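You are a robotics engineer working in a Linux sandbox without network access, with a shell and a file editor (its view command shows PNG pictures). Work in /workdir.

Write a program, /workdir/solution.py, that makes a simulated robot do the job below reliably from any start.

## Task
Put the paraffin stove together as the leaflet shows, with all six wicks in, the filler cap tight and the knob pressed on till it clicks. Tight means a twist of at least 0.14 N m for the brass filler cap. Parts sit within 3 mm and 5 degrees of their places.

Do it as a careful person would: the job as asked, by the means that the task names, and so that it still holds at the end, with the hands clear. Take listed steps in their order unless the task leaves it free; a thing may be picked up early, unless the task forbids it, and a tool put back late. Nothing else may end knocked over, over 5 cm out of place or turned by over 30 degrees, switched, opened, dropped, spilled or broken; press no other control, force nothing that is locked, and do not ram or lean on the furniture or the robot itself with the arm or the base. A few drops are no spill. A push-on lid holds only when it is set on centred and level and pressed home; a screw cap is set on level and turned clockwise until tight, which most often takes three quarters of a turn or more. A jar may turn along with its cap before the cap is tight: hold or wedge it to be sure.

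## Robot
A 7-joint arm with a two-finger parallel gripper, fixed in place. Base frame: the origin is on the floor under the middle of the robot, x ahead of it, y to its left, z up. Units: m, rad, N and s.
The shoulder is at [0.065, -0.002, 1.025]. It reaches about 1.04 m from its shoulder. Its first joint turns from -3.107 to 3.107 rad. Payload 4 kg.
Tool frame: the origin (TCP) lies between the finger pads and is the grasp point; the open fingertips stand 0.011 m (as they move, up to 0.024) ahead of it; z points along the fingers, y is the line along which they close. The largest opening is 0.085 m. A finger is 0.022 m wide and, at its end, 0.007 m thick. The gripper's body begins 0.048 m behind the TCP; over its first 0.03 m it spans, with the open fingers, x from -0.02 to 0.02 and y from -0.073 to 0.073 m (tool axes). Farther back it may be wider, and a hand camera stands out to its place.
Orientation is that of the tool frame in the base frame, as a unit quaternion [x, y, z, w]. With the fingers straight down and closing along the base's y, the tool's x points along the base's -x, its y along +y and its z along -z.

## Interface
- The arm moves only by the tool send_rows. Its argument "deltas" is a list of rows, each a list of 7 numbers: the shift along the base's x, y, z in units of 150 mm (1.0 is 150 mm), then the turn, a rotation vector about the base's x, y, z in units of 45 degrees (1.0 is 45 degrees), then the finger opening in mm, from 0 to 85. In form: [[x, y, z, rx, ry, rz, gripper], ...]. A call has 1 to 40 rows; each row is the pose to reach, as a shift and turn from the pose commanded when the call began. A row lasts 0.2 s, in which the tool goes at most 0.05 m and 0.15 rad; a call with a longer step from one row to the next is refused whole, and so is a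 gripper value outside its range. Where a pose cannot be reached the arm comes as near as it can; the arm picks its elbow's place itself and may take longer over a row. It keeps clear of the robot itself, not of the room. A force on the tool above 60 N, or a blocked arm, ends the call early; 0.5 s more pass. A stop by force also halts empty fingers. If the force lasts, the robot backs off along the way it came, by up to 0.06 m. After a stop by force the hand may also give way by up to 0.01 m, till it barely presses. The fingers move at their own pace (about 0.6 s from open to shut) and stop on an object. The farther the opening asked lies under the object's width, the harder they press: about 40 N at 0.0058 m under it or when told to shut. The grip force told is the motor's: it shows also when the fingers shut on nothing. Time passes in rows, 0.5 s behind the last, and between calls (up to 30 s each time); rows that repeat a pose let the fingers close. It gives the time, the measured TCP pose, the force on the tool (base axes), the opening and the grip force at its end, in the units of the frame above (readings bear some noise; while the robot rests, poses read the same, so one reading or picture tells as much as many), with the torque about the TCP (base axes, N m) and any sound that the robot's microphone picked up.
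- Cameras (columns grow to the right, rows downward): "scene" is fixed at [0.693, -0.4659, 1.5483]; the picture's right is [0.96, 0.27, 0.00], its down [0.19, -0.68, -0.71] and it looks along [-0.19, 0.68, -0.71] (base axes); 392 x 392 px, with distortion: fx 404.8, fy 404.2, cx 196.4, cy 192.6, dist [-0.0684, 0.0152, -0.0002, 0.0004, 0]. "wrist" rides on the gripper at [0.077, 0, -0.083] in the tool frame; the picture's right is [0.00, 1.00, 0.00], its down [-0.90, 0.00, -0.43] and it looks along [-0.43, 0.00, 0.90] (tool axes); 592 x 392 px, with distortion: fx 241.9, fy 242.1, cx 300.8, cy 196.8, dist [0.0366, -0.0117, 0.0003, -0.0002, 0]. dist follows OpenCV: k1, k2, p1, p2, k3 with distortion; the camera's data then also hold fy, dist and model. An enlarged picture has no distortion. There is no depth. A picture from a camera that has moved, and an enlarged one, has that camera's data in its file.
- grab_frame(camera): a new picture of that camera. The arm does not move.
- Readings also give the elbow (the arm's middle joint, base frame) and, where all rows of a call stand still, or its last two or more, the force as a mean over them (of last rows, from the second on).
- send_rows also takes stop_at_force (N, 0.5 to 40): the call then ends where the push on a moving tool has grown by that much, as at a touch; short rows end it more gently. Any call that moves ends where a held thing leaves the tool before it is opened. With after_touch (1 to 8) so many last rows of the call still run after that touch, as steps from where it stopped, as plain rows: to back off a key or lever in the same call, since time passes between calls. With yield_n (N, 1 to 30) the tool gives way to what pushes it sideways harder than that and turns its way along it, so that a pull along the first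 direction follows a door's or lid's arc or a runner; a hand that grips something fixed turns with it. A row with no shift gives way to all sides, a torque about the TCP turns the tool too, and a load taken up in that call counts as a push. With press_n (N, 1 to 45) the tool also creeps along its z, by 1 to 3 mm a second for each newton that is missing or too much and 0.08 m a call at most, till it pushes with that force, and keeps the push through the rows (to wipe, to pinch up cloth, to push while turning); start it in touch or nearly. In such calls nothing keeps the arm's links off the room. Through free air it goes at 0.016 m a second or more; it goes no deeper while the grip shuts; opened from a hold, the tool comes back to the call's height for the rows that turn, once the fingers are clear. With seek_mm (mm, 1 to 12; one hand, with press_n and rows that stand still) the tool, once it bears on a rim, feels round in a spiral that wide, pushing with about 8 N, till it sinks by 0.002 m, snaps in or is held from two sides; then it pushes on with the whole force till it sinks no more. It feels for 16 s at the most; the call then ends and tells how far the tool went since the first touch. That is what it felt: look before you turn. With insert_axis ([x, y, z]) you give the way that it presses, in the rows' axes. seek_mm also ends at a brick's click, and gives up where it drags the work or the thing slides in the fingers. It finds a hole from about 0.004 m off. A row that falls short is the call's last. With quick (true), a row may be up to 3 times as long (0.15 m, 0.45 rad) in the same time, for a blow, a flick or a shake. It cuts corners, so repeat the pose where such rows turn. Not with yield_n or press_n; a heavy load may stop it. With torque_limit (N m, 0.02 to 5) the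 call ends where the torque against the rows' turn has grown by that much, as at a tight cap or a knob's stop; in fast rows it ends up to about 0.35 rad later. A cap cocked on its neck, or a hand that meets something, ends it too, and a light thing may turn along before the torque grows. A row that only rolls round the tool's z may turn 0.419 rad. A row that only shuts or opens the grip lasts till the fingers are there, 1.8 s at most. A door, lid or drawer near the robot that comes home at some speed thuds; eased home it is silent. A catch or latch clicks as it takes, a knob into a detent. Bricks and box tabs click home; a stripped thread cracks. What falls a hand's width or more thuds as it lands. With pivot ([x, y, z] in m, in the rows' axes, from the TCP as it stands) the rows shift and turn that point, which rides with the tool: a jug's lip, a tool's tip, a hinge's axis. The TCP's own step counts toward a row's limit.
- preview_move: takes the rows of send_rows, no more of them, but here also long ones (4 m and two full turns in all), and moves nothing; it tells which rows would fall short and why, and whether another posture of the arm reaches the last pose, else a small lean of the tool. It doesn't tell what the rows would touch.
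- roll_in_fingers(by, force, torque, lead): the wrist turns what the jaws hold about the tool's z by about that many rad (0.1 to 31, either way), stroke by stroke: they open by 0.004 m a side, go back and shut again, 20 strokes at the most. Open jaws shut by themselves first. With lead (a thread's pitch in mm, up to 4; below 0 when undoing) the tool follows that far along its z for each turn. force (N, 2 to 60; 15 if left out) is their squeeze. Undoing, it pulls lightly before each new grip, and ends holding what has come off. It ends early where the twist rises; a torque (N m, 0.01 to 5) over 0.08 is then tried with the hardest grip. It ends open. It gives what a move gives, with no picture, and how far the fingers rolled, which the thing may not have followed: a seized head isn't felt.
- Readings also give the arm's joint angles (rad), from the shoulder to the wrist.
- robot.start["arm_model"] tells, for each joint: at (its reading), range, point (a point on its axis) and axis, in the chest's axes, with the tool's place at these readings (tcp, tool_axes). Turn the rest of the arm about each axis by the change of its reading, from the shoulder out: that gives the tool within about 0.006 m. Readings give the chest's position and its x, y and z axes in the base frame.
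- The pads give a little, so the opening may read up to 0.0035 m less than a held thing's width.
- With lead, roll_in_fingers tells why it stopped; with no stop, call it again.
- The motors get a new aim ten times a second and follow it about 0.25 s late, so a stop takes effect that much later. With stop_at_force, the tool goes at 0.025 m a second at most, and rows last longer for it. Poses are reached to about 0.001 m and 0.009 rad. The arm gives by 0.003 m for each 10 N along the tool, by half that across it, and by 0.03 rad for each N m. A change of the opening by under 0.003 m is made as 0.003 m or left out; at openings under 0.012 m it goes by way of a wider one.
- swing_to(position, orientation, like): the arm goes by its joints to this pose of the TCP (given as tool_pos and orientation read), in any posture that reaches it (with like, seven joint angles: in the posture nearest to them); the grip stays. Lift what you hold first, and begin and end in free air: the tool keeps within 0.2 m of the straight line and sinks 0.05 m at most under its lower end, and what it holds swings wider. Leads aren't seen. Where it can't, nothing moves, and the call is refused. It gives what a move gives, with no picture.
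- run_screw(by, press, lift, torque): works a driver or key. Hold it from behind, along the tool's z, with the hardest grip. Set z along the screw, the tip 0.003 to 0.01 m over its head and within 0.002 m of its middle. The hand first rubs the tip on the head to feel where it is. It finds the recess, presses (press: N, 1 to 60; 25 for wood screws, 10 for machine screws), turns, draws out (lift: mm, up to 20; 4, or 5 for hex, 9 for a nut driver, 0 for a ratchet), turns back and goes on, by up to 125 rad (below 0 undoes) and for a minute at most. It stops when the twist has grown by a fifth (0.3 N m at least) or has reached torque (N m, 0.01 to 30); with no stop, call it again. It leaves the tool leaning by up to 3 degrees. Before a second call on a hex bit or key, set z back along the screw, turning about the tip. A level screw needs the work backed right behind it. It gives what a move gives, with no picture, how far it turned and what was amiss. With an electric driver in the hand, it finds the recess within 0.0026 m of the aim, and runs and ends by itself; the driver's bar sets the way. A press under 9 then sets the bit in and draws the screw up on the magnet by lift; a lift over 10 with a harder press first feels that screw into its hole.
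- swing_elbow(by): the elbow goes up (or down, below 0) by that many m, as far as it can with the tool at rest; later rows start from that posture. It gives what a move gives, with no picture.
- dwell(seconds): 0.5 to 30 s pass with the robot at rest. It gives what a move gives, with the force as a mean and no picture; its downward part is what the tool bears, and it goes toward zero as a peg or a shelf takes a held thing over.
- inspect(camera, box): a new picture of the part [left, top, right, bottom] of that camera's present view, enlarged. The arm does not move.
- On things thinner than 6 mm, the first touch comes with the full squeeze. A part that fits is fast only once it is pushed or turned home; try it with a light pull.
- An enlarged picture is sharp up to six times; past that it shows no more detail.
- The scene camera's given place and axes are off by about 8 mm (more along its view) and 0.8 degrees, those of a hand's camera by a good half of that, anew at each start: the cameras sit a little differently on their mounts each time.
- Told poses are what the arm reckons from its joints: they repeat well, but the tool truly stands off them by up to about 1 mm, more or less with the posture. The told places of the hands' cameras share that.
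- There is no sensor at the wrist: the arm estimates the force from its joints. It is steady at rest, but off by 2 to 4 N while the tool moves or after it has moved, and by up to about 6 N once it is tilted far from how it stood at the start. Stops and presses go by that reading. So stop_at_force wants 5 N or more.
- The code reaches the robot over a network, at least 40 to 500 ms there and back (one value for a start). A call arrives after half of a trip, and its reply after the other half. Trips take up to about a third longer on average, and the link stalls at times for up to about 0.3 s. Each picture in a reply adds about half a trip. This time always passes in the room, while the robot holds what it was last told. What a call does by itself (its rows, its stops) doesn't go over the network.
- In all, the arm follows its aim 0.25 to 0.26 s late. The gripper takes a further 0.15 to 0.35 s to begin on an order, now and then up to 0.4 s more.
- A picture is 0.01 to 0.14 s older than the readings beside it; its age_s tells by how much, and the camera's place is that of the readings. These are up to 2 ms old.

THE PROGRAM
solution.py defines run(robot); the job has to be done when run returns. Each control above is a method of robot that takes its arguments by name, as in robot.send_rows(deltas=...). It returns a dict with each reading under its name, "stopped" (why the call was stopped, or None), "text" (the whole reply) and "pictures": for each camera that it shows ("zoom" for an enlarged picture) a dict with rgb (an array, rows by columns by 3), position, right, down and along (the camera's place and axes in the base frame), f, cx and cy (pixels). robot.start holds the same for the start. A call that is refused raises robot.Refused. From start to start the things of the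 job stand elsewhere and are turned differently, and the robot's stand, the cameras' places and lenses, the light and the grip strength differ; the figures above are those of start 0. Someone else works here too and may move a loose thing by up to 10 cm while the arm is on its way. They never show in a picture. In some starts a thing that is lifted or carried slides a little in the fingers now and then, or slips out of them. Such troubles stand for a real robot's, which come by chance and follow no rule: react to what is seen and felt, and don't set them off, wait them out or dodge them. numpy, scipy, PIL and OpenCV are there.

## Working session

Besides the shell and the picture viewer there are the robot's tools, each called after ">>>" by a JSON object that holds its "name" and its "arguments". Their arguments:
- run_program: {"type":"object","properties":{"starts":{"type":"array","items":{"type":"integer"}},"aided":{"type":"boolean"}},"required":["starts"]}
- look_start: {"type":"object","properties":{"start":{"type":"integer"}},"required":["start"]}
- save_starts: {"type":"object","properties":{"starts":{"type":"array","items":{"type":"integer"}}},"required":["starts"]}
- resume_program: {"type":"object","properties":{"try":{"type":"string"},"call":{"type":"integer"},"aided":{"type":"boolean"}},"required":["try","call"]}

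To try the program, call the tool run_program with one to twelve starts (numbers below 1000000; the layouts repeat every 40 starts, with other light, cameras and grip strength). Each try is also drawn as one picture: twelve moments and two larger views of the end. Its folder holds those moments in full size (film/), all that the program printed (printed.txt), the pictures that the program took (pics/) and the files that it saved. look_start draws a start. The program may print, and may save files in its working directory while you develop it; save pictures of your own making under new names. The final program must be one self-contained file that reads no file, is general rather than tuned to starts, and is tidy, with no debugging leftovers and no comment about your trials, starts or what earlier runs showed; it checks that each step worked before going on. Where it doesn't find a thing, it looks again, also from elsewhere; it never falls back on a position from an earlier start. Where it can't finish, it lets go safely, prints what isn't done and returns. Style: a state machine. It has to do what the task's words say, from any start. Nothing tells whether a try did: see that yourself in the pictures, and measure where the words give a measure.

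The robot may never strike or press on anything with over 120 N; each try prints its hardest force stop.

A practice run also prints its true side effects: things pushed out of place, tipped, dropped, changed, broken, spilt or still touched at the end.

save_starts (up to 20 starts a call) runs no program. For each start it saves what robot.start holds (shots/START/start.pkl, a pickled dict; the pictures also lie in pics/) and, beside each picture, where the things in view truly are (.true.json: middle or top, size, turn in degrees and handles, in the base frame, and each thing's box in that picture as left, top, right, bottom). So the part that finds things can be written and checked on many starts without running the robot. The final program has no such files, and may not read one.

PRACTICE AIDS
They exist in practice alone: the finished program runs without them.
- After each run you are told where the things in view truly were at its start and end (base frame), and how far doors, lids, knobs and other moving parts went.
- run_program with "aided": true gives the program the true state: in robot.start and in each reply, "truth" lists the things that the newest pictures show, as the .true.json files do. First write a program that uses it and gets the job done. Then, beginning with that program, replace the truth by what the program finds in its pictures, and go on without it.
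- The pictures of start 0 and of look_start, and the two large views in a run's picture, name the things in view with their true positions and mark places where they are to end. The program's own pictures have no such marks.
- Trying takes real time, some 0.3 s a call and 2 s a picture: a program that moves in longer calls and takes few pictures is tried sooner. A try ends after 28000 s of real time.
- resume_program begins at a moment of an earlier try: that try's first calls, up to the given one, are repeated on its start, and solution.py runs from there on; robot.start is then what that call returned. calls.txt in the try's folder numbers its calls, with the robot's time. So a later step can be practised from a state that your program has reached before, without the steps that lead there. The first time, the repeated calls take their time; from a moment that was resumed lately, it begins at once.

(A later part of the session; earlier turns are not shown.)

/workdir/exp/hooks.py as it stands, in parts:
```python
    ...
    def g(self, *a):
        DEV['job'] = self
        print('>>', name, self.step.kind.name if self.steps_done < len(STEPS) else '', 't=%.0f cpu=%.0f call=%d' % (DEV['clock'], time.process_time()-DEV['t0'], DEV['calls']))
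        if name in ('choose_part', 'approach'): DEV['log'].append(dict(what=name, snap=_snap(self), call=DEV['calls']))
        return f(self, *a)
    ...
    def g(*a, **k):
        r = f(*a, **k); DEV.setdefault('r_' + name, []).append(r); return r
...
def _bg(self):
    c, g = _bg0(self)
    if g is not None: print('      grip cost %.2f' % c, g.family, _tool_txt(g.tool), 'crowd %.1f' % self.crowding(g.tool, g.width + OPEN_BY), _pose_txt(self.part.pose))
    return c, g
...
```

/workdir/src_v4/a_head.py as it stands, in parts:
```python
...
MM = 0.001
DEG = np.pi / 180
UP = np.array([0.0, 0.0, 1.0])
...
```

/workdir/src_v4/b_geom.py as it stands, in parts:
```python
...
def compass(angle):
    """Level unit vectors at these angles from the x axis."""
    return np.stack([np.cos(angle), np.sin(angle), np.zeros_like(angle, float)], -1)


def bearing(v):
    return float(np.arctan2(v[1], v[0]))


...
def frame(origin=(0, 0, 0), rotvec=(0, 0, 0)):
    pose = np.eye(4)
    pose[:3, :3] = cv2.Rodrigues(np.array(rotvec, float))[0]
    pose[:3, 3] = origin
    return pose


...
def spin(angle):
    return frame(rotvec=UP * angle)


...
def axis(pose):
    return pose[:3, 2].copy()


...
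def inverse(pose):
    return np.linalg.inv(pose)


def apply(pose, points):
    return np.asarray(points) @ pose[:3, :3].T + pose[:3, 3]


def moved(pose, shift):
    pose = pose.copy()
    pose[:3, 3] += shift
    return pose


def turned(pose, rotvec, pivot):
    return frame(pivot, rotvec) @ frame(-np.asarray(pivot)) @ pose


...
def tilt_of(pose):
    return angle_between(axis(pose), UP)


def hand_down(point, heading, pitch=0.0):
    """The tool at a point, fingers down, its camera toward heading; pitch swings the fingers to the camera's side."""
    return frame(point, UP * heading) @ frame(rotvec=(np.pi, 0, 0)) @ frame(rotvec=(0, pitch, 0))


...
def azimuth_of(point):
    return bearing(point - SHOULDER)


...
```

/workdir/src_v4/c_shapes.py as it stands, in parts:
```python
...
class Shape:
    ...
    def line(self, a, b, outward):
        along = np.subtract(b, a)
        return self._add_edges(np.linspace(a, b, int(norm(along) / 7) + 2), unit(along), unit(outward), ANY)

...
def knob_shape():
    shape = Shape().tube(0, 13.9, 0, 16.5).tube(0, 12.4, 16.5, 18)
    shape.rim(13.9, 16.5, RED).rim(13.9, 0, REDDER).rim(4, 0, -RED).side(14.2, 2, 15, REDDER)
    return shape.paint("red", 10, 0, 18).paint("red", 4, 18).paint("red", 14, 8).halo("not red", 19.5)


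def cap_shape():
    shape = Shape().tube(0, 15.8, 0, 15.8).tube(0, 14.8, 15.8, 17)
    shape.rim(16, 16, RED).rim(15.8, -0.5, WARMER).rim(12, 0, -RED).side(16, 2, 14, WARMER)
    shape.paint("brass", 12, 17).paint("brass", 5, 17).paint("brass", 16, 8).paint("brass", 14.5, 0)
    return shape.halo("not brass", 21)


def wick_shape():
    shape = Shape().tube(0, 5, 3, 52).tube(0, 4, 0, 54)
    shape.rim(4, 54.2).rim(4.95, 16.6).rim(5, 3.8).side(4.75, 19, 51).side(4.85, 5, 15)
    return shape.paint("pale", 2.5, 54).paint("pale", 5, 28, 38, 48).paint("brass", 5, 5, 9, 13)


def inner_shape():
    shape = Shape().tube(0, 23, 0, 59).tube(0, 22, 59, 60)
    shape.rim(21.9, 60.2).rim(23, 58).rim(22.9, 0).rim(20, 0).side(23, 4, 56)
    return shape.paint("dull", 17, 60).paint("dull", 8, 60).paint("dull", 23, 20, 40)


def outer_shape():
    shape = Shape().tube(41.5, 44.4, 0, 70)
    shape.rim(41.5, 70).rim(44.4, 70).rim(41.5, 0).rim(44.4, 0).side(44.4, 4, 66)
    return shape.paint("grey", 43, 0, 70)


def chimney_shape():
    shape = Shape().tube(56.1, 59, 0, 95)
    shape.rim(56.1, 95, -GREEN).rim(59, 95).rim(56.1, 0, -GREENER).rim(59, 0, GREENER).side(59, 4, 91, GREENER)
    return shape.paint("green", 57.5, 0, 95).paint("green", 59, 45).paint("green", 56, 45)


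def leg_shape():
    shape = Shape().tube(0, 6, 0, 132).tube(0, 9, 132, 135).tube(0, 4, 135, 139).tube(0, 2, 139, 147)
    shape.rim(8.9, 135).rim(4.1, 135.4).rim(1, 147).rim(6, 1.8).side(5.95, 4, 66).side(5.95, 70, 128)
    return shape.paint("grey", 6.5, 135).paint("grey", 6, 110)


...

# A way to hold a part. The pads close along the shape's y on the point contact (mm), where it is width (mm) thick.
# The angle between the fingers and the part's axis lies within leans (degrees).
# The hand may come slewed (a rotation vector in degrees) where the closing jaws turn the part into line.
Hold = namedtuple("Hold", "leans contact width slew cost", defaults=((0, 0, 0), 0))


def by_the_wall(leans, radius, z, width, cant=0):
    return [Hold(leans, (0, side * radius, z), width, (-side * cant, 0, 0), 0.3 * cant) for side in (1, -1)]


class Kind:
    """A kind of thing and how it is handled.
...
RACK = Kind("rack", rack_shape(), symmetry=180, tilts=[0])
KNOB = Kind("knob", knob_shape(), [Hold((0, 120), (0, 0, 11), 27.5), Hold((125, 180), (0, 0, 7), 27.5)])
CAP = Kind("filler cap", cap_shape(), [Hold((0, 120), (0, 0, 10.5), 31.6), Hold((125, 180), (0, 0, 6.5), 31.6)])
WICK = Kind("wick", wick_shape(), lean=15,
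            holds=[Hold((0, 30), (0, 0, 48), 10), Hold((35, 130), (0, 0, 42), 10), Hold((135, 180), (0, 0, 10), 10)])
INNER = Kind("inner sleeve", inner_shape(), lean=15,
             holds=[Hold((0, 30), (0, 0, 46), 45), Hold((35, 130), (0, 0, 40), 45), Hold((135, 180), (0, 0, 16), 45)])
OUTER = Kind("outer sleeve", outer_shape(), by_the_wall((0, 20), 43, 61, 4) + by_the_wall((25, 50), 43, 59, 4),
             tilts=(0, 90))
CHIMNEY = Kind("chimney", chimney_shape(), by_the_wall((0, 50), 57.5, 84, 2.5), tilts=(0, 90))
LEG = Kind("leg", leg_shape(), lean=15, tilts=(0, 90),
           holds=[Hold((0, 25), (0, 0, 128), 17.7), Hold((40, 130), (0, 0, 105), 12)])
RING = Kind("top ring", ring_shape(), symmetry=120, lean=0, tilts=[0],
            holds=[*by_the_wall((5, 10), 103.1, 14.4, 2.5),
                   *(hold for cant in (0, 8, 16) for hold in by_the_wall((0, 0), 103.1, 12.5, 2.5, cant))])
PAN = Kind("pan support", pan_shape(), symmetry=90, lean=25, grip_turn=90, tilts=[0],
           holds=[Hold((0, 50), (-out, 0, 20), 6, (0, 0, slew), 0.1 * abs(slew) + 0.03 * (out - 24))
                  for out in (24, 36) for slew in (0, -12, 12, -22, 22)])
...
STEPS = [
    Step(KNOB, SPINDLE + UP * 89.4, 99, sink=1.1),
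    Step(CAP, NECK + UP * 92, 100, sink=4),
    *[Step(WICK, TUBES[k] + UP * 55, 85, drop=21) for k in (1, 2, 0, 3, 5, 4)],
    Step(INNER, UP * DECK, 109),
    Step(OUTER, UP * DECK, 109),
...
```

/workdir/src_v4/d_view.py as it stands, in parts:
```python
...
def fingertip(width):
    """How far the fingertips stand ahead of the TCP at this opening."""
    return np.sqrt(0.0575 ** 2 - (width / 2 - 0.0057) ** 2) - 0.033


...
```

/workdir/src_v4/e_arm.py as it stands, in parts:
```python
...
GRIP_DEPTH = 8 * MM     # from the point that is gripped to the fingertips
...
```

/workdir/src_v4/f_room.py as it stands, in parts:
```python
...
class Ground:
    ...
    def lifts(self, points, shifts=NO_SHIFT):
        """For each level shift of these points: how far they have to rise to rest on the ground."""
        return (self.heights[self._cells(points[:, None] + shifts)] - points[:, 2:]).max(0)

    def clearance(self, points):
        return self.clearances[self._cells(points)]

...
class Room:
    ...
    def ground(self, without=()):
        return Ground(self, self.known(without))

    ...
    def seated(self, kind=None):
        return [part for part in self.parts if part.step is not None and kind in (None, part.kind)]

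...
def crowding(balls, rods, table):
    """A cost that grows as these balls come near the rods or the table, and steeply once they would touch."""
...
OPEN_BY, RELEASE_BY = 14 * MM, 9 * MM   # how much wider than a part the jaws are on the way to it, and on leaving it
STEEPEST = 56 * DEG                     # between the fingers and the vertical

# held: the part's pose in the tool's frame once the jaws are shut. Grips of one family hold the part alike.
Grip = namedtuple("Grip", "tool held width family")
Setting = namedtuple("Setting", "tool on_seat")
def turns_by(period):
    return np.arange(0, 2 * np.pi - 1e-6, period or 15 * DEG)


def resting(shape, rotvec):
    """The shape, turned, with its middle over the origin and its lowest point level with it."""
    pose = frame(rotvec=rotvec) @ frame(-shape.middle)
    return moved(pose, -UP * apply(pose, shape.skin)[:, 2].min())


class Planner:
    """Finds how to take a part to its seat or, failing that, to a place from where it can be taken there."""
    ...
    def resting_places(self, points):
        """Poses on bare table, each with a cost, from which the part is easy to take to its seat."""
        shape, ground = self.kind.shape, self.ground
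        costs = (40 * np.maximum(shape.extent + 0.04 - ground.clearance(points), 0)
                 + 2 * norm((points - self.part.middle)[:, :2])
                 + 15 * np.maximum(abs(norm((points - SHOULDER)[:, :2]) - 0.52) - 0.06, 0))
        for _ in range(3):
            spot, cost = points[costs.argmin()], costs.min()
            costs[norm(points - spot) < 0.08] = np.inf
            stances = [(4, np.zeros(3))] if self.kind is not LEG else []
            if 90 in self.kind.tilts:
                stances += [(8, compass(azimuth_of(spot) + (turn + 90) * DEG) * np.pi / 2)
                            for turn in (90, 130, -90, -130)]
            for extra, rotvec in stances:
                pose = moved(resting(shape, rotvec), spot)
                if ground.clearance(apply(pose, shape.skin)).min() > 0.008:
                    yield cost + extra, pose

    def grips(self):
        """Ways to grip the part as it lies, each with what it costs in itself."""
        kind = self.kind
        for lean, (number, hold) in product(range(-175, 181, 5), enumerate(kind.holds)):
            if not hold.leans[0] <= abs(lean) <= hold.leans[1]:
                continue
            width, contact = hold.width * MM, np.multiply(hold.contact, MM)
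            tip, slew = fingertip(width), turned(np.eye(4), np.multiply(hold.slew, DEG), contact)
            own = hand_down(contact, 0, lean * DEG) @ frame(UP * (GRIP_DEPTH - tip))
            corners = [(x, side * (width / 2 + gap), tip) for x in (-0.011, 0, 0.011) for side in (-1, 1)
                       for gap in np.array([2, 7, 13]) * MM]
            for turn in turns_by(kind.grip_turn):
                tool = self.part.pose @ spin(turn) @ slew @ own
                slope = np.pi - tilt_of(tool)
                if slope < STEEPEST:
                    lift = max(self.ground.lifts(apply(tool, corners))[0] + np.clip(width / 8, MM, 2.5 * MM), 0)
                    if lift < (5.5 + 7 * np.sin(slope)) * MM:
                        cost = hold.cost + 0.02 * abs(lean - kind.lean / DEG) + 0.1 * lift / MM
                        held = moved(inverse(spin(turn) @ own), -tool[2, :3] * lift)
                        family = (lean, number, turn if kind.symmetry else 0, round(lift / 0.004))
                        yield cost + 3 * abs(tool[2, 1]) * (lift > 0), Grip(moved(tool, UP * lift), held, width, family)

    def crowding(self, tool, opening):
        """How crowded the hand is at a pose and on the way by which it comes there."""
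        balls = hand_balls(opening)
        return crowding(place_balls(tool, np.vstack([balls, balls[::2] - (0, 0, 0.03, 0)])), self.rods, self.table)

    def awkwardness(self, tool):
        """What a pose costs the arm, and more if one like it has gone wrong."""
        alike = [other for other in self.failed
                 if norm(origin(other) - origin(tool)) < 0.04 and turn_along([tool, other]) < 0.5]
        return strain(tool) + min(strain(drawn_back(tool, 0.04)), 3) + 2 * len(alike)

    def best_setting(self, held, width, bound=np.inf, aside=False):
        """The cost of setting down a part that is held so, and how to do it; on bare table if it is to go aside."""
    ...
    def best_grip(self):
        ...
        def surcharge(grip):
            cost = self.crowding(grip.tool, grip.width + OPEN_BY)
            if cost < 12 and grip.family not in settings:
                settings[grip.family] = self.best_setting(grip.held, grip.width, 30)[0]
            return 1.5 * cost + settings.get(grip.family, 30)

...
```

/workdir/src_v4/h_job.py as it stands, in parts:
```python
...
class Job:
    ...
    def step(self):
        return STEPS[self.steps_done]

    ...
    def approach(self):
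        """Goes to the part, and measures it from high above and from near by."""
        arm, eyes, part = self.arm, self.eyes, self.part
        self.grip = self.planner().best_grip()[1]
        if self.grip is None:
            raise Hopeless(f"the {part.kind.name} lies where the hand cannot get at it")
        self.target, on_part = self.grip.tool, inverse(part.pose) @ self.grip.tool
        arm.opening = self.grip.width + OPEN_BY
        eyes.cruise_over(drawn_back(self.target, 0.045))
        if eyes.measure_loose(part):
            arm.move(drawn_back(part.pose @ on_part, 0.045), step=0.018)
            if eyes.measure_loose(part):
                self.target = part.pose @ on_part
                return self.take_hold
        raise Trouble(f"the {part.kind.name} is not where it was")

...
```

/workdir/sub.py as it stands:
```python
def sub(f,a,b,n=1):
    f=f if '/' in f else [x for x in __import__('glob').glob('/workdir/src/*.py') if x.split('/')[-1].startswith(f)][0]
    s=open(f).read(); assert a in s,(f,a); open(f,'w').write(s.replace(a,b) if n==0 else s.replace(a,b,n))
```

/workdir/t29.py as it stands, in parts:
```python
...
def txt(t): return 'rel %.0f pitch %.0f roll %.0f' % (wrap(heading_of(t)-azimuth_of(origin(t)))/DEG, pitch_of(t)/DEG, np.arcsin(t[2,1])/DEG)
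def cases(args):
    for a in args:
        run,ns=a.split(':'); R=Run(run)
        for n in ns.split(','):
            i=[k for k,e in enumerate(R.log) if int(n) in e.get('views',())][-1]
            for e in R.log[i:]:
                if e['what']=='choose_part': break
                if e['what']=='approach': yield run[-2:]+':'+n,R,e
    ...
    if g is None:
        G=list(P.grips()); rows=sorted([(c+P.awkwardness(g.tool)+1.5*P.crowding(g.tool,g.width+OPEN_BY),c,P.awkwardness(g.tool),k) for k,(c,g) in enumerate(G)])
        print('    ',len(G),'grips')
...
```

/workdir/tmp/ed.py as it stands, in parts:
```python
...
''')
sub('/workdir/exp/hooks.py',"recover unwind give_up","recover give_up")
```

View /workdir/tmp/show.png

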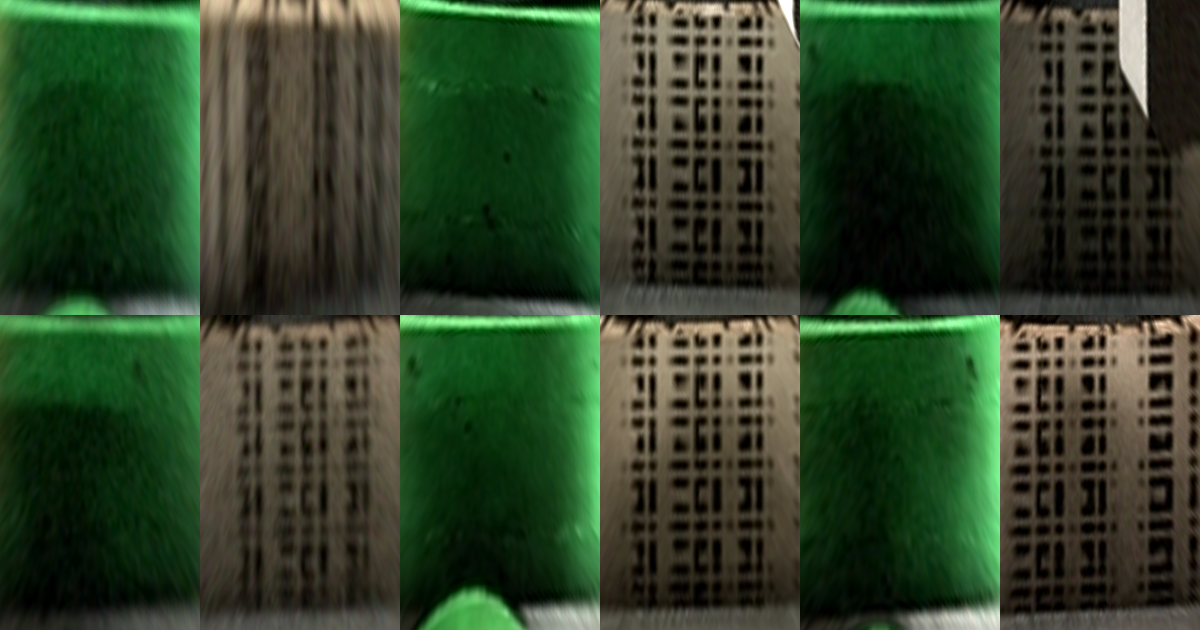

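```bash
cd /workdir; cat > tmp/p1.py <<'E'
from sub import sub
sub('c_','''# A way to hold a part. The pads close along the shape's y on the point contact (mm), where it is width (mm) thick.
# The angle between the fingers and the part's axis lies within leans (degrees).
# The hand may come slewed (a rotation vector in degrees) where the closing jaws turn the part into line.
Hold = namedtuple("Hold", "leans contact width slew cost", defaults=((0, 0, 0), 0))

''','''# A way to hold a part. The pads close on the point contact (mm), where the part is width (mm) thick. They close along
# the shape's y, and the angle between the fingers and the part's axis lies within leans; or, rolled, along its axis.
# The hand may come slewed (a rotation vector) where the closing jaws turn the part into line. Angles are in degrees.
Hold = namedtuple("Hold", "leans contact width cost slew roll", defaults=(0, (0, 0, 0), 0))


def by_the_sides(leans, width, *heights):
    return [Hold(leans, (0, 0, z), width, 0.5 * rank) for rank, z in enumerate(heights)]


def by_the_ends(length):
    return [Hold((0, 0), (0, 0, length / 2), length, 1, roll=roll) for roll in (90, -90)]

''')
sub('c_','width, (-side * cant, 0, 0), 0.3 * cant)','width, 0.3 * cant, (-side * cant, 0, 0))')
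s=open('src/c_shapes.py').read(); a=s.index('KNOB = Kind'); b=s.index('RING = Kind')
s=s[:a]+'''KNOB = Kind("knob", knob_shape(),
            by_the_sides((0, 120), 27.5, 11) + by_the_sides((125, 180), 27.5, 7) + by_the_ends(18))
CAP = Kind("filler cap", cap_shape(),
           by_the_sides((0, 120), 31.6, 10.5) + by_the_sides((125, 180), 31.6, 6.5) + by_the_ends(17))
WICK = Kind("wick", wick_shape(), lean=15,
            holds=[*by_the_sides((0, 30), 10, 48), *by_the_sides((35, 130), 10, 42, 50, 28, 8),
                   *by_the_sides((135, 180), 10, 8), *by_the_ends(54)])
INNER = Kind("inner sleeve", inner_shape(), lean=15,
             holds=[*by_the_sides((0, 30), 45, 46), *by_the_sides((35, 130), 45, 40, 52, 14),
                    *by_the_sides((135, 180), 45, 16), *by_the_ends(60)])
OUTER = Kind("outer sleeve", outer_shape(), by_the_wall((0, 20), 43, 61, 4) + by_the_wall((25, 50), 43, 59, 4),
             tilts=(0, 90))
CHIMNEY = Kind("chimney", chimney_shape(), by_the_wall((0, 50), 57.5, 84, 2.5), tilts=(0, 90))
LEG = Kind("leg", leg_shape(), lean=15, tilts=(0, 90),
           holds=by_the_sides((0, 25), 17.7, 128) + by_the_sides((40, 140), 12, 105, 75, 45, 12))
'''+s[b:]
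s=s.replace('Hold((0, 50), (-out, 0, 20), 6, (0, 0, slew), 0.1 * abs(slew) + 0.03 * (out - 24))','Hold((0, 50), (-out, 0, 20), 6, 0.1 * abs(slew) + 0.03 * (out - 24), (0, 0, slew))')
open('src/c_shapes.py','w').write(s)

sub('f_','''# held: the part's pose in the tool's frame once the jaws are shut. Grips of one family hold the part alike.
Grip = namedtuple("Grip", "tool held width family")''','''# held: the part's pose in the tool's frame once the jaws are shut. Grips of one family hold the part alike.
Grip = namedtuple("Grip", "tool held width opening family")''')
sub('f_','''            stances = [(4, np.zeros(3))] if self.kind is not LEG else []
            if 90 in self.kind.tilts:
                stances += [(8, compass(azimuth_of(spot) + (turn + 90) * DEG) * np.pi / 2)
                            for turn in (90, 130, -90, -130)]
            for extra, rotvec in stances:
                pose = moved(resting(shape, rotvec), spot)
                if ground.clearance(apply(pose, shape.skin)).min() > 0.008:
                    yield cost + extra, pose
''','''            for tilt in self.kind.tilts[self.kind is LEG:]:
                for turn in (90, 130, -90, -130) if tilt == 90 else [0]:
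                    pose = moved(resting(shape, compass(azimuth_of(spot) + (turn + 90) * DEG) * tilt * DEG), spot)
                    if ground.clearance(apply(pose, shape.skin)).min() > 0.008:
                        yield cost + 4 + 4 * tilt / 90, pose
''')
s=open('src/f_room.py').read(); a=s.index('    def grips(self):'); b=s.index('    def crowding(self, tool')
s=s[:a]+'''    def hands_on(self, hold):
        """For each way to take a hold from above: its lean and turn, the tool's pose, and the part's in the tool."""
        pose, contact = self.part.pose, np.multiply(hold.contact, MM)
        if not self.kind.symmetry and tilt_of(pose) > 3 * DEG:
            pose = pose @ spin(bearing(pose[2]))
        slew = turned(np.eye(4), np.multiply(hold.slew, DEG), contact)
        for lean in range(-175, 181, 5):
            if hold.leans[0] <= abs(lean) <= hold.leans[1]:
                own = frame(contact, (hold.roll * DEG, 0, 0)) @ hand_down((0, 0, 0), 0, lean * DEG)
                own = own @ frame(UP * (GRIP_DEPTH - fingertip(hold.width * MM)))
                for turn in turns_by(self.kind.grip_turn):
                    tool = pose @ spin(turn) @ slew @ own
                    if -tool[2, 2] > np.cos(STEEPEST):
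                        yield lean, turn, tool, inverse(spin(turn) @ own)

    def grips(self):
        """Ways to grip the part as it lies, each with what it costs in itself."""
        kind = self.kind
        for (number, hold), (narrow, spare) in product(enumerate(kind.holds), enumerate((OPEN_BY, OPEN_BY / 2))):
            width = hold.width * MM
            corners = [(x, side * (width / 2 + gap), fingertip(width)) for x in (-0.011, 0, 0.011) for side in (-1, 1)
                       for gap in (2 * MM, spare / 2, spare / 2 + 6 * MM)]
            for lean, turn, tool, held in self.hands_on(hold):
                lift = max(self.ground.lifts(apply(tool, corners))[0] + np.clip(width / 8, MM, 2.5 * MM), 0)
                if lift < (6 + 6.5 * np.sin(tilt_of(tool))) * MM:
                    cost = hold.cost + 3 * narrow + 0.02 * abs(lean - kind.lean / DEG)
                    cost += 0.1 * lift / MM + 3 * abs(tool[2, 1]) * (lift > 0)
                    family = (lean, number, turn if kind.symmetry else 0, round(lift / 0.004))
                    yield cost, Grip(moved(tool, UP * lift), moved(held, -tool[2, :3] * lift), width, width + spare,
                                     family)

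'''+s[b:]
s=s.replace('self.crowding(grip.tool, grip.width + OPEN_BY)','self.crowding(grip.tool, grip.opening)')
open('src/f_room.py','w').write(s)
sub('h_','arm.opening = self.grip.width + OPEN_BY\n        eyes','arm.opening = self.grip.opening\n        eyes')
sub('exp/hooks.py',"self.crowding(g.tool, g.width + OPEN_BY), _pose_txt","self.crowding(g.tool, g.opening), 'open %.0f' % ((g.opening - g.width) * 1e3), _pose_txt")
sub('./t29.py','g.width+OPEN_BY','g.opening')
E
PYTHONPATH=. python tmp/p1.py; time python t29.py 024_start10:34,158,194,382 024_start12:86,99,222 024_start14:105,112,119,131,138 024_start15:28,35,87,110,117,249 2>&1 | cut -c1-200 | sed 's/goals \[.*\] best/best/'
```

```text
10:34 knob d 0.63 tilt 180 dir 83 best 16.8 ((170, 1, 0, 0), 'rel -37 pitch -10 roll -0') 1.5s
10:158 wick d 0.58 tilt 90 dir 105 best 13.2 ((95, 1, 0, 1), 'rel 103 pitch 5 roll 0') 4.7s
10:158 wick d 0.50 tilt 90 dir -90 best 12.5 ((0, 7, 0, 1), 'rel 0 pitch -0 roll -0') 4.3s
10:158 wick d 0.50 tilt 90 dir -90 best 12.6 ((0, 7, 0, 1), 'rel 0 pitch -0 roll -0') 4.6s
10:158 wick d 0.50 tilt 90 dir -90 best 12.7 ((0, 7, 0, 1), 'rel -0 pitch -0 roll 0') 5.0s
10:158 wick d 0.50 tilt 90 dir -90 best 12.6 ((0, 7, 0, 1), 'rel 0 pitch -0 roll -0') 4.4s
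10:194 inner sleeve d 0.63 tilt 180 dir 66 best 16.7 ((155, 4, 0, 0), 'rel -128 pitch -25 roll -0') 3.
10:382 leg d 0.78 tilt 90 dir -87 best 30.0 None 0.9s
     1216 grips
     [46.5  5.4  0.6] (90, 4, 0, 2) rel -91 pitch 0 roll -30 setting 10.2
     [47.1  6.   0.5] (-90, 4, 0, 2) rel 89 pitch 0 roll 30 setting 9.7
     [47.8  8.4  0.6] (95, 4, 0, 2) rel -91 pitch 5 roll -30 setting 10.2
12:86 wick d 0.49 tilt 132 dir 113 best 15.6 ((-130, 3, 0, 0), 'rel -57 pitch 3 roll -11') 2.4s
12:99 wick d 0.49 tilt 140 dir 113 best 18.0 ((130, 1, 0, 0), 'rel 123 pitch -11 roll 9') 1.6s
12:99 wick d 0.57 tilt 90 dir 90 best 11.8 ((105, 1, 0, 2), 'rel 89 pitch 15 roll 0') 4.5s
12:99 wick d 0.57 tilt 90 dir 89 best 11.8 ((105, 1, 0, 2), 'rel 88 pitch 15 roll 0') 4.5s
12:99 wick d 0.57 tilt 90 dir 130 best 11.3 ((-90, 1, 0, 1), 'rel -51 pitch -0 roll 0') 4.6s
12:222 leg d 0.70 tilt 81 dir -95 best 30.0 None 1.5s
     896 grips
     [40.2  4.9  0.7] (-115, 1, 0, 2) rel 92 pitch -35 roll 30 setting 8.8
     [42.7  3.   0.6] (55, 1, 0, 2) rel -87 pitch -25 roll -30 setting 4.9
     [44.4  2.3  0.5] (85, 1, 0, 0) rel -90 pitch 4 roll -15 setting 9.1
14:105 wick d 0.65 tilt 90 dir 118 best 29.8 ((80, 1, 0, 2), 'rel 116 pitch -10 roll -15') 0.6s
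14:112 wick d 0.44 tilt 90 dir 150 best 12.8 ((80, 1, 0, 2), 'rel 149 pitch -10 roll 0') 3.1s
14:119 wick d 0.65 tilt 90 dir 118 best 30.0 None 0.6s
     68 grips
     [21.4  2.9  4. ] (80, 1, 0, 2) rel 116 pitch -10 roll -15 setting 9.1
     [22.8  5.9  4. ] (80, 1, 0, 2) rel 116 pitch -10 roll -15 setting 9.1
     [25.1  3.3  2.2] (80, 2, 0, 2) rel 116 pitch -10 roll -15 setting 9.1
14:131 wick d 0.65 tilt 90 dir 119 best 30.0 None 0.6s
     72 grips
     [22.9  2.9  4. ] (80, 1, 0, 2) rel 117 pitch -10 roll -15 setting 9.1
     [24.7  3.3  2.2] (80, 2, 0, 2) rel 116 pitch -10 roll -15 setting 9.1
     [33.3  3.4  4.2] (85, 2, 0, 2) rel 116 pitch -5 roll -15 setting 9.1
14:138 wick d 0.44 tilt 90 dir 150 best 12.8 ((80, 1, 0, 2), 'rel 148 pitch -10 roll 0') 3.1s
14:138 wick d 0.45 tilt 87 dir 126 best 6.1 ((55, 2, 0, 2), 'rel 123 pitch -32 roll 0') 3.3s
15:28 knob d 0.61 tilt 90 dir 123 best 30.0 None 0.2s
     52 grips
     [21.5  7.6  0.1] (-100, 0, 0, 2) rel -57 pitch -10 roll -30 setting 8.8
     [26.3  7.4  0.8] (-95, 0, 0, 2) rel -57 pitch -5 roll -30 setting 8.8
     [33.8  5.8  1.6] (70, 0, 0, 2) rel 123 pitch -20 roll 15 setting 9.2
15:35 filler cap d 0.61 tilt 180 dir 67 best 16.4 ((170, 1, 0, 0), 'rel -8 pitch -10 roll -0') 2.8s
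15:87 wick d 0.48 tilt 90 dir -23 best 12.1 ((100, 1, 0, 2), 'rel -23 pitch 10 roll -0') 4.3s
15:110 wick d 0.56 tilt 86 dir -84 best 30.0 None 0.5s
     0 grips
15:117 wick d 0.56 tilt 88 dir -84 best 30.0 None 0.5s
     0 grips
15:249 leg d 0.56 tilt 90 dir -161 best 30.0 None 0.5s
     52 grips
     [82.3  7.3  4.4] (-120, 1, 0, 2) rel 20 pitch -30 roll -15 setting 10.0
     [82.6  7.3  0.2] (-90, 1, 0, 2) rel 21 pitch 0 roll -30 setting 10.2
     [83.3  6.7  5.9] (120, 1, 0, 2) rel -160 pitch 30 roll 15 setting 11.2
real	1m17.292s
user	1m13.804s
sys	0m0.256s
```

```bash
cd /workdir; cat > t33.py <<'E'
from t29 import *
for name,R,e in list(cases(sys.argv[1:]))[1:2]:
    room,part=R.room(e['snap']); step=STEPS[e['snap']['done']]
    P=Planner(room,part,step,[],0); P.goals=[g for g in P.goals if g[2]]; print(name,step.seat,len(room.seated()))
    for c,g in P.grips():
        if abs(g.family[0])<=60 and g.family[1] in (1,2,3) and abs(g.tool[2,1])<.1 and g.opening>g.width+.01:
            sc,s=P.best_setting(g.held,g.width)
            print(g.family,txt(g.tool),'own %.1f awk %.1f crowd %.1f set %.1f'%(c,P.awkwardness(g.tool),P.crowding(g.tool,g.opening),sc),(txt(s.tool),'awk %.1f crowd %.1f'%(P.awkwardness(s.tool),P.crowding(s.tool,g.width+RELEASE_BY))) if s else '')
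E
python t33.py 024_start10:158; python t33.py 024_start12:99
```

```text
10:158 [ 16.5  -28.58  55.  ] 5
(-60, 1, 0, 2) rel 93 pitch 30 roll -0 own 2.4 awk 1.6 crowd 18.4 set inf 
(-55, 1, 0, 2) rel 93 pitch 35 roll -0 own 2.3 awk 1.9 crowd 28.0 set 8.7 ('rel -111 pitch -55 roll 0', 'awk 0.2 crowd 0.3')
(-50, 1, 0, 2) rel 93 pitch 40 roll -0 own 2.3 awk 2.2 crowd 38.7 set 8.0 ('rel -111 pitch -50 roll 0', 'awk 0.3 crowd 0.2')
(-45, 1, 0, 2) rel 93 pitch 45 roll -0 own 2.2 awk 2.4 crowd 45.5 set 7.2 ('rel 110 pitch -45 roll 0', 'awk 0.3 crowd 0.2')
(-40, 1, 0, 3) rel 93 pitch 50 roll -0 own 2.1 awk 2.5 crowd 45.1 set 6.4 ('rel 110 pitch -40 roll 0', 'awk 0.3 crowd 0.1')
(-35, 1, 0, 3) rel 94 pitch 55 roll -0 own 2.0 awk 2.6 crowd 38.1 set 5.6 ('rel 80 pitch -35 roll 0', 'awk 0.3 crowd 0.1')
(35, 1, 0, 3) rel -86 pitch -55 roll 0 own 1.4 awk 0.2 crowd 38.1 set 1.4 ('rel -70 pitch 35 roll 0', 'awk 0.6 crowd 0.1')
(40, 1, 0, 3) rel -87 pitch -50 roll 0 own 1.5 awk 0.2 crowd 45.1 set 1.5 ('rel -70 pitch 40 roll 0', 'awk 0.6 crowd 0.1')
(45, 1, 0, 2) rel -87 pitch -45 roll 0 own 1.6 awk 0.2 crowd 45.5 set 1.7 ('rel -70 pitch 45 roll 0', 'awk 0.8 crowd 0.2')
(50, 1, 0, 2) rel -87 pitch -40 roll 0 own 1.7 awk 0.2 crowd 38.7 set 2.0 ('rel -85 pitch 50 roll 0', 'awk 1.1 crowd 0.2')
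(55, 1, 0, 2) rel -87 pitch -35 roll 0 own 1.7 awk 0.2 crowd 28.0 set 2.2 ('rel -86 pitch 55 roll 0', 'awk 1.2 crowd 0.3')
(60, 1, 0, 2) rel -87 pitch -30 roll 0 own 1.8 awk 0.2 crowd 18.4 set inf 
(-60, 2, 0, 2) rel 94 pitch 30 roll -0 own 2.9 awk 1.7 crowd 21.7 set inf 
(-55, 2, 0, 2) rel 94 pitch 35 roll -0 own 2.8 awk 1.9 crowd 31.1 set 8.2 ('rel -111 pitch -55 roll 0', 'awk 0.2 crowd 0.1')
(-50, 2, 0, 2) rel 94 pitch 40 roll -0 own 2.8 awk 2.2 crowd 39.0 set 7.5 ('rel -111 pitch -50 roll 0', 'awk 0.3 crowd 0.1')
(-45, 2, 0, 2) rel 94 pitch 45 roll -0 own 2.7 awk 2.3 crowd 44.8 set 6.7 ('rel 110 pitch -45 roll 0', 'awk 0.3 crowd 0.1')
(-40, 2, 0, 3) rel 94 pitch 50 roll -0 own 2.6 awk 2.5 crowd 38.9 set 6.0 ('rel 110 pitch -40 roll 0', 'awk 0.3 crowd 0.0')
(-35, 2, 0, 3) rel 94 pitch 55 roll -0 own 2.5 awk 2.6 crowd 35.5 set 5.2 ('rel 80 pitch -35 roll 0', 'awk 0.3 crowd 0.0')
(35, 2, 0, 3) rel -86 pitch -55 roll 0 own 1.9 awk 0.2 crowd 35.5 set 0.9 ('rel 53 pitch 35 roll 0', 'awk 0.6 crowd 0.0')
(40, 2, 0, 3) rel -86 pitch -50 roll 0 own 2.0 awk 0.2 crowd 38.9 set 1.0 ('rel -70 pitch 40 roll 0', 'awk 0.6 crowd 0.0')
(45, 2, 0, 2) rel -86 pitch -45 roll 0 own 2.1 awk 0.2 crowd 44.8 set 1.2 ('rel -70 pitch 45 roll 0', 'awk 0.8 crowd 0.1')
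(50, 2, 0, 2) rel -86 pitch -40 roll 0 own 2.2 awk 0.2 crowd 39.0 set 1.5 ('rel -85 pitch 50 roll 0', 'awk 1.1 crowd 0.1')
(55, 2, 0, 2) rel -86 pitch -35 roll 0 own 2.2 awk 0.2 crowd 31.1 set 1.7 ('rel -86 pitch 55 roll 0', 'awk 1.2 crowd 0.1')
(60, 2, 0, 2) rel -86 pitch -30 roll 0 own 2.3 awk 0.2 crowd 21.7 set inf 
(-60, 3, 0, 2) rel 91 pitch 30 roll -0 own 3.4 awk 1.6 crowd 13.2 set inf 
(-55, 3, 0, 2) rel 91 pitch 35 roll -0 own 3.3 awk 1.9 crowd 20.9 set 13.6 ('rel 94 pitch -55 roll 0', 'awk 0.3 crowd 4.7')
(-50, 3, 0, 2) rel 92 pitch 40 roll -0 own 3.3 awk 2.2 crowd 31.3 set 11.2 ('rel 110 pitch -50 roll 0', 'awk 0.3 crowd 3.2')
(-45, 3, 0, 2) rel 92 pitch 45 roll -0 own 3.2 awk 2.4 crowd 40.1 set 10.3 ('rel 110 pitch -45 roll 0', 'awk 0.3 crowd 2.9')
(-40, 3, 0, 2) rel 92 pitch 50 roll -0 own 3.1 awk 2.5 crowd 43.4 set 9.3 ('rel 110 pitch -40 roll 0', 'awk 0.3 crowd 2.7')
(-35, 3, 0, 3) rel 92 pitch 55 roll -0 own 3.0 awk 2.7 crowd 42.5 set 8.3 ('rel 110 pitch -35 roll 0', 'awk 0.4 crowd 2.4')
(35, 3, 0, 3) rel -88 pitch -55 roll 0 own 2.4 awk 0.2 crowd 42.5 set 4.0 ('rel -70 pitch 35 roll 0', 'awk 0.6 crowd 2.4')
(40, 3, 0, 2) rel -88 pitch -50 roll 0 own 2.5 awk 0.2 crowd 43.4 set 4.4 ('rel -70 pitch 40 roll 0', 'awk 0.6 crowd 2.7')
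(45, 3, 0, 2) rel -88 pitch -45 roll 0 own 2.6 awk 0.2 crowd 40.1 set 4.9 ('rel -70 pitch 45 roll 0', 'awk 0.9 crowd 2.9')
(50, 3, 0, 2) rel -88 pitch -40 roll 0 own 2.7 awk 0.2 crowd 31.3 set 5.5 ('rel -70 pitch 50 roll 0', 'awk 1.3 crowd 3.2')
(55, 3, 0, 2) rel -89 pitch -35 roll 0 own 2.7 awk 0.2 crowd 20.9 set 6.0 ('rel -70 pitch 55 roll 0', 'awk 1.6 crowd 3.4')
(60, 3, 0, 2) rel -89 pitch -30 roll 0 own 2.8 awk 0.2 crowd 9.8 set inf 
12:99 [33.  0. 55.] 3
(-60, 1, 0, 2) rel -92 pitch 30 roll 0 own 2.4 awk 1.0 crowd 35.5 set inf 
(-55, 1, 0, 2) rel -92 pitch 35 roll 0 own 2.3 awk 1.2 crowd 41.9 set 8.6 ('rel -89 pitch -55 roll 0', 'awk 0.2 crowd 0.2')
(-50, 1, 0, 2) rel -93 pitch 40 roll 0 own 2.2 awk 1.4 crowd 43.7 set 7.9 ('rel -89 pitch -50 roll 0', 'awk 0.2 crowd 0.2')
(-45, 1, 0, 2) rel -93 pitch 45 roll 0 own 2.2 awk 1.6 crowd 45.2 set 7.2 ('rel -89 pitch -45 roll 0', 'awk 0.3 crowd 0.2')
(-40, 1, 0, 2) rel -93 pitch 50 roll 0 own 2.1 awk 1.7 crowd 44.3 set 6.4 ('rel -75 pitch -40 roll 0', 'awk 0.3 crowd 0.2')
(-35, 1, 0, 2) rel -93 pitch 55 roll 0 own 2.0 awk 1.8 crowd 49.3 set 5.6 ('rel -75 pitch -35 roll 0', 'awk 0.3 crowd 0.1')
(35, 1, 0, 2) rel 87 pitch -55 roll 0 own 1.4 awk 0.2 crowd 49.9 set 1.4 ('rel 60 pitch 35 roll 0', 'awk 0.6 crowd 0.1')
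(40, 1, 0, 2) rel 87 pitch -50 roll 0 own 1.5 awk 0.2 crowd 60.3 set 1.7 ('rel 60 pitch 40 roll 0', 'awk 0.9 crowd 0.2')
(45, 1, 0, 2) rel 87 pitch -45 roll 0 own 1.6 awk 0.2 crowd 54.3 set 2.2 ('rel 76 pitch 45 roll 0', 'awk 1.3 crowd 0.2')
(50, 1, 0, 2) rel 87 pitch -40 roll 0 own 1.6 awk 0.3 crowd 45.9 set 2.5 ('rel 91 pitch 50 roll 0', 'awk 1.6 crowd 0.2')
(55, 1, 0, 2) rel 88 pitch -35 roll 0 own 1.7 awk 0.3 crowd 43.0 set 2.6 ('rel 91 pitch 55 roll 0', 'awk 1.7 crowd 0.2')
(60, 1, 0, 2) rel 88 pitch -30 roll 0 own 1.8 awk 0.3 crowd 48.9 set inf 
(-60, 2, 0, 2) rel -93 pitch 30 roll 0 own 2.9 awk 1.0 crowd 36.8 set inf 
(-55, 2, 0, 2) rel -93 pitch 35 roll 0 own 2.8 awk 1.3 crowd 44.7 set 8.2 ('rel -89 pitch -55 roll 0', 'awk 0.2 crowd 0.1')
(-50, 2, 0, 2) rel -93 pitch 40 roll 0 own 2.7 awk 1.5 crowd 46.5 set 7.4 ('rel -89 pitch -50 roll 0', 'awk 0.2 crowd 0.1')
(-45, 2, 0, 2) rel -93 pitch 45 roll 0 own 2.7 awk 1.6 crowd 45.5 set 6.7 ('rel -89 pitch -45 roll 0', 'awk 0.3 crowd 0.1')
(-40, 2, 0, 2) rel -94 pitch 50 roll 0 own 2.6 awk 1.7 crowd 44.3 set 5.9 ('rel -75 pitch -40 roll 0', 'awk 0.3 crowd 0.1')
(-35, 2, 0, 2) rel -94 pitch 55 roll 0 own 2.5 awk 1.8 crowd 49.3 set 5.1 ('rel -75 pitch -35 roll 0', 'awk 0.3 crowd 0.0')
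(35, 2, 0, 2) rel 86 pitch -55 roll 0 own 1.9 awk 0.2 crowd 49.9 set 1.0 ('rel 60 pitch 35 roll 0', 'awk 0.6 crowd 0.0')
(40, 2, 0, 2) rel 86 pitch -50 roll 0 own 2.0 awk 0.2 crowd 60.3 set 1.3 ('rel 60 pitch 40 roll 0', 'awk 0.8 crowd 0.1')
(45, 2, 0, 2) rel 87 pitch -45 roll 0 own 2.1 awk 0.2 crowd 54.3 set 1.7 ('rel 76 pitch 45 roll 0', 'awk 1.3 crowd 0.1')
(50, 2, 0, 2) rel 87 pitch -40 roll 0 own 2.1 awk 0.3 crowd 49.2 set 2.0 ('rel 91 pitch 50 roll 0', 'awk 1.6 crowd 0.1')
(55, 2, 0, 2) rel 87 pitch -35 roll 0 own 2.2 awk 0.3 crowd 43.0 set 2.1 ('rel 91 pitch 55 roll 0', 'awk 1.7 crowd 0.1')
(60, 2, 0, 2) rel 87 pitch -30 roll 0 own 2.3 awk 0.3 crowd 48.1 set inf 
(-60, 3, 0, 2) rel -91 pitch 30 roll 0 own 3.3 awk 1.0 crowd 38.8 set inf 
(-55, 3, 0, 2) rel -91 pitch 35 roll 0 own 3.3 awk 1.2 crowd 40.5 set 10.0 ('rel 101 pitch -55 roll 0', 'awk 0.2 crowd 1.2')
(-50, 3, 0, 2) rel -91 pitch 40 roll 0 own 3.2 awk 1.4 crowd 42.3 set 9.7 ('rel 101 pitch -50 roll 0', 'awk 0.2 crowd 1.6')
(-45, 3, 0, 2) rel -91 pitch 45 roll 0 own 3.1 awk 1.6 crowd 45.1 set 9.3 ('rel 101 pitch -45 roll 0', 'awk 0.3 crowd 2.0')
(-40, 3, 0, 2) rel -91 pitch 50 roll 0 own 3.1 awk 1.8 crowd 47.9 set 8.8 ('rel 101 pitch -40 roll 0', 'awk 0.3 crowd 2.2')
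(-35, 3, 0, 2) rel -91 pitch 55 roll 0 own 3.0 awk 1.9 crowd 49.3 set 8.1 ('rel 71 pitch -35 roll 0', 'awk 0.3 crowd 2.3')
(35, 3, 0, 2) rel 89 pitch -55 roll 0 own 2.4 awk 0.2 crowd 49.9 set 4.1 ('rel -79 pitch 35 roll 0', 'awk 0.7 crowd 2.3')
(40, 3, 0, 2) rel 89 pitch -50 roll 0 own 2.5 awk 0.2 crowd 60.3 set 4.3 ('rel -79 pitch 40 roll 0', 'awk 1.0 crowd 2.2')
(45, 3, 0, 2) rel 89 pitch -45 roll 0 own 2.5 awk 0.2 crowd 54.3 set 4.4 ('rel -79 pitch 45 roll 0', 'awk 1.4 crowd 2.0')
(50, 3, 0, 2) rel 89 pitch -40 roll 0 own 2.6 awk 0.3 crowd 44.7 set 4.3 ('rel -79 pitch 50 roll 0', 'awk 1.7 crowd 1.6')
(55, 3, 0, 2) rel 89 pitch -35 roll 0 own 2.7 awk 0.3 crowd 41.2 set 4.2 ('rel -79 pitch 55 roll 0', 'awk 1.9 crowd 1.2')
(60, 3, 0, 2) rel 89 pitch -30 roll 0 own 2.7 awk 0.3 crowd 38.3 set inf 
```

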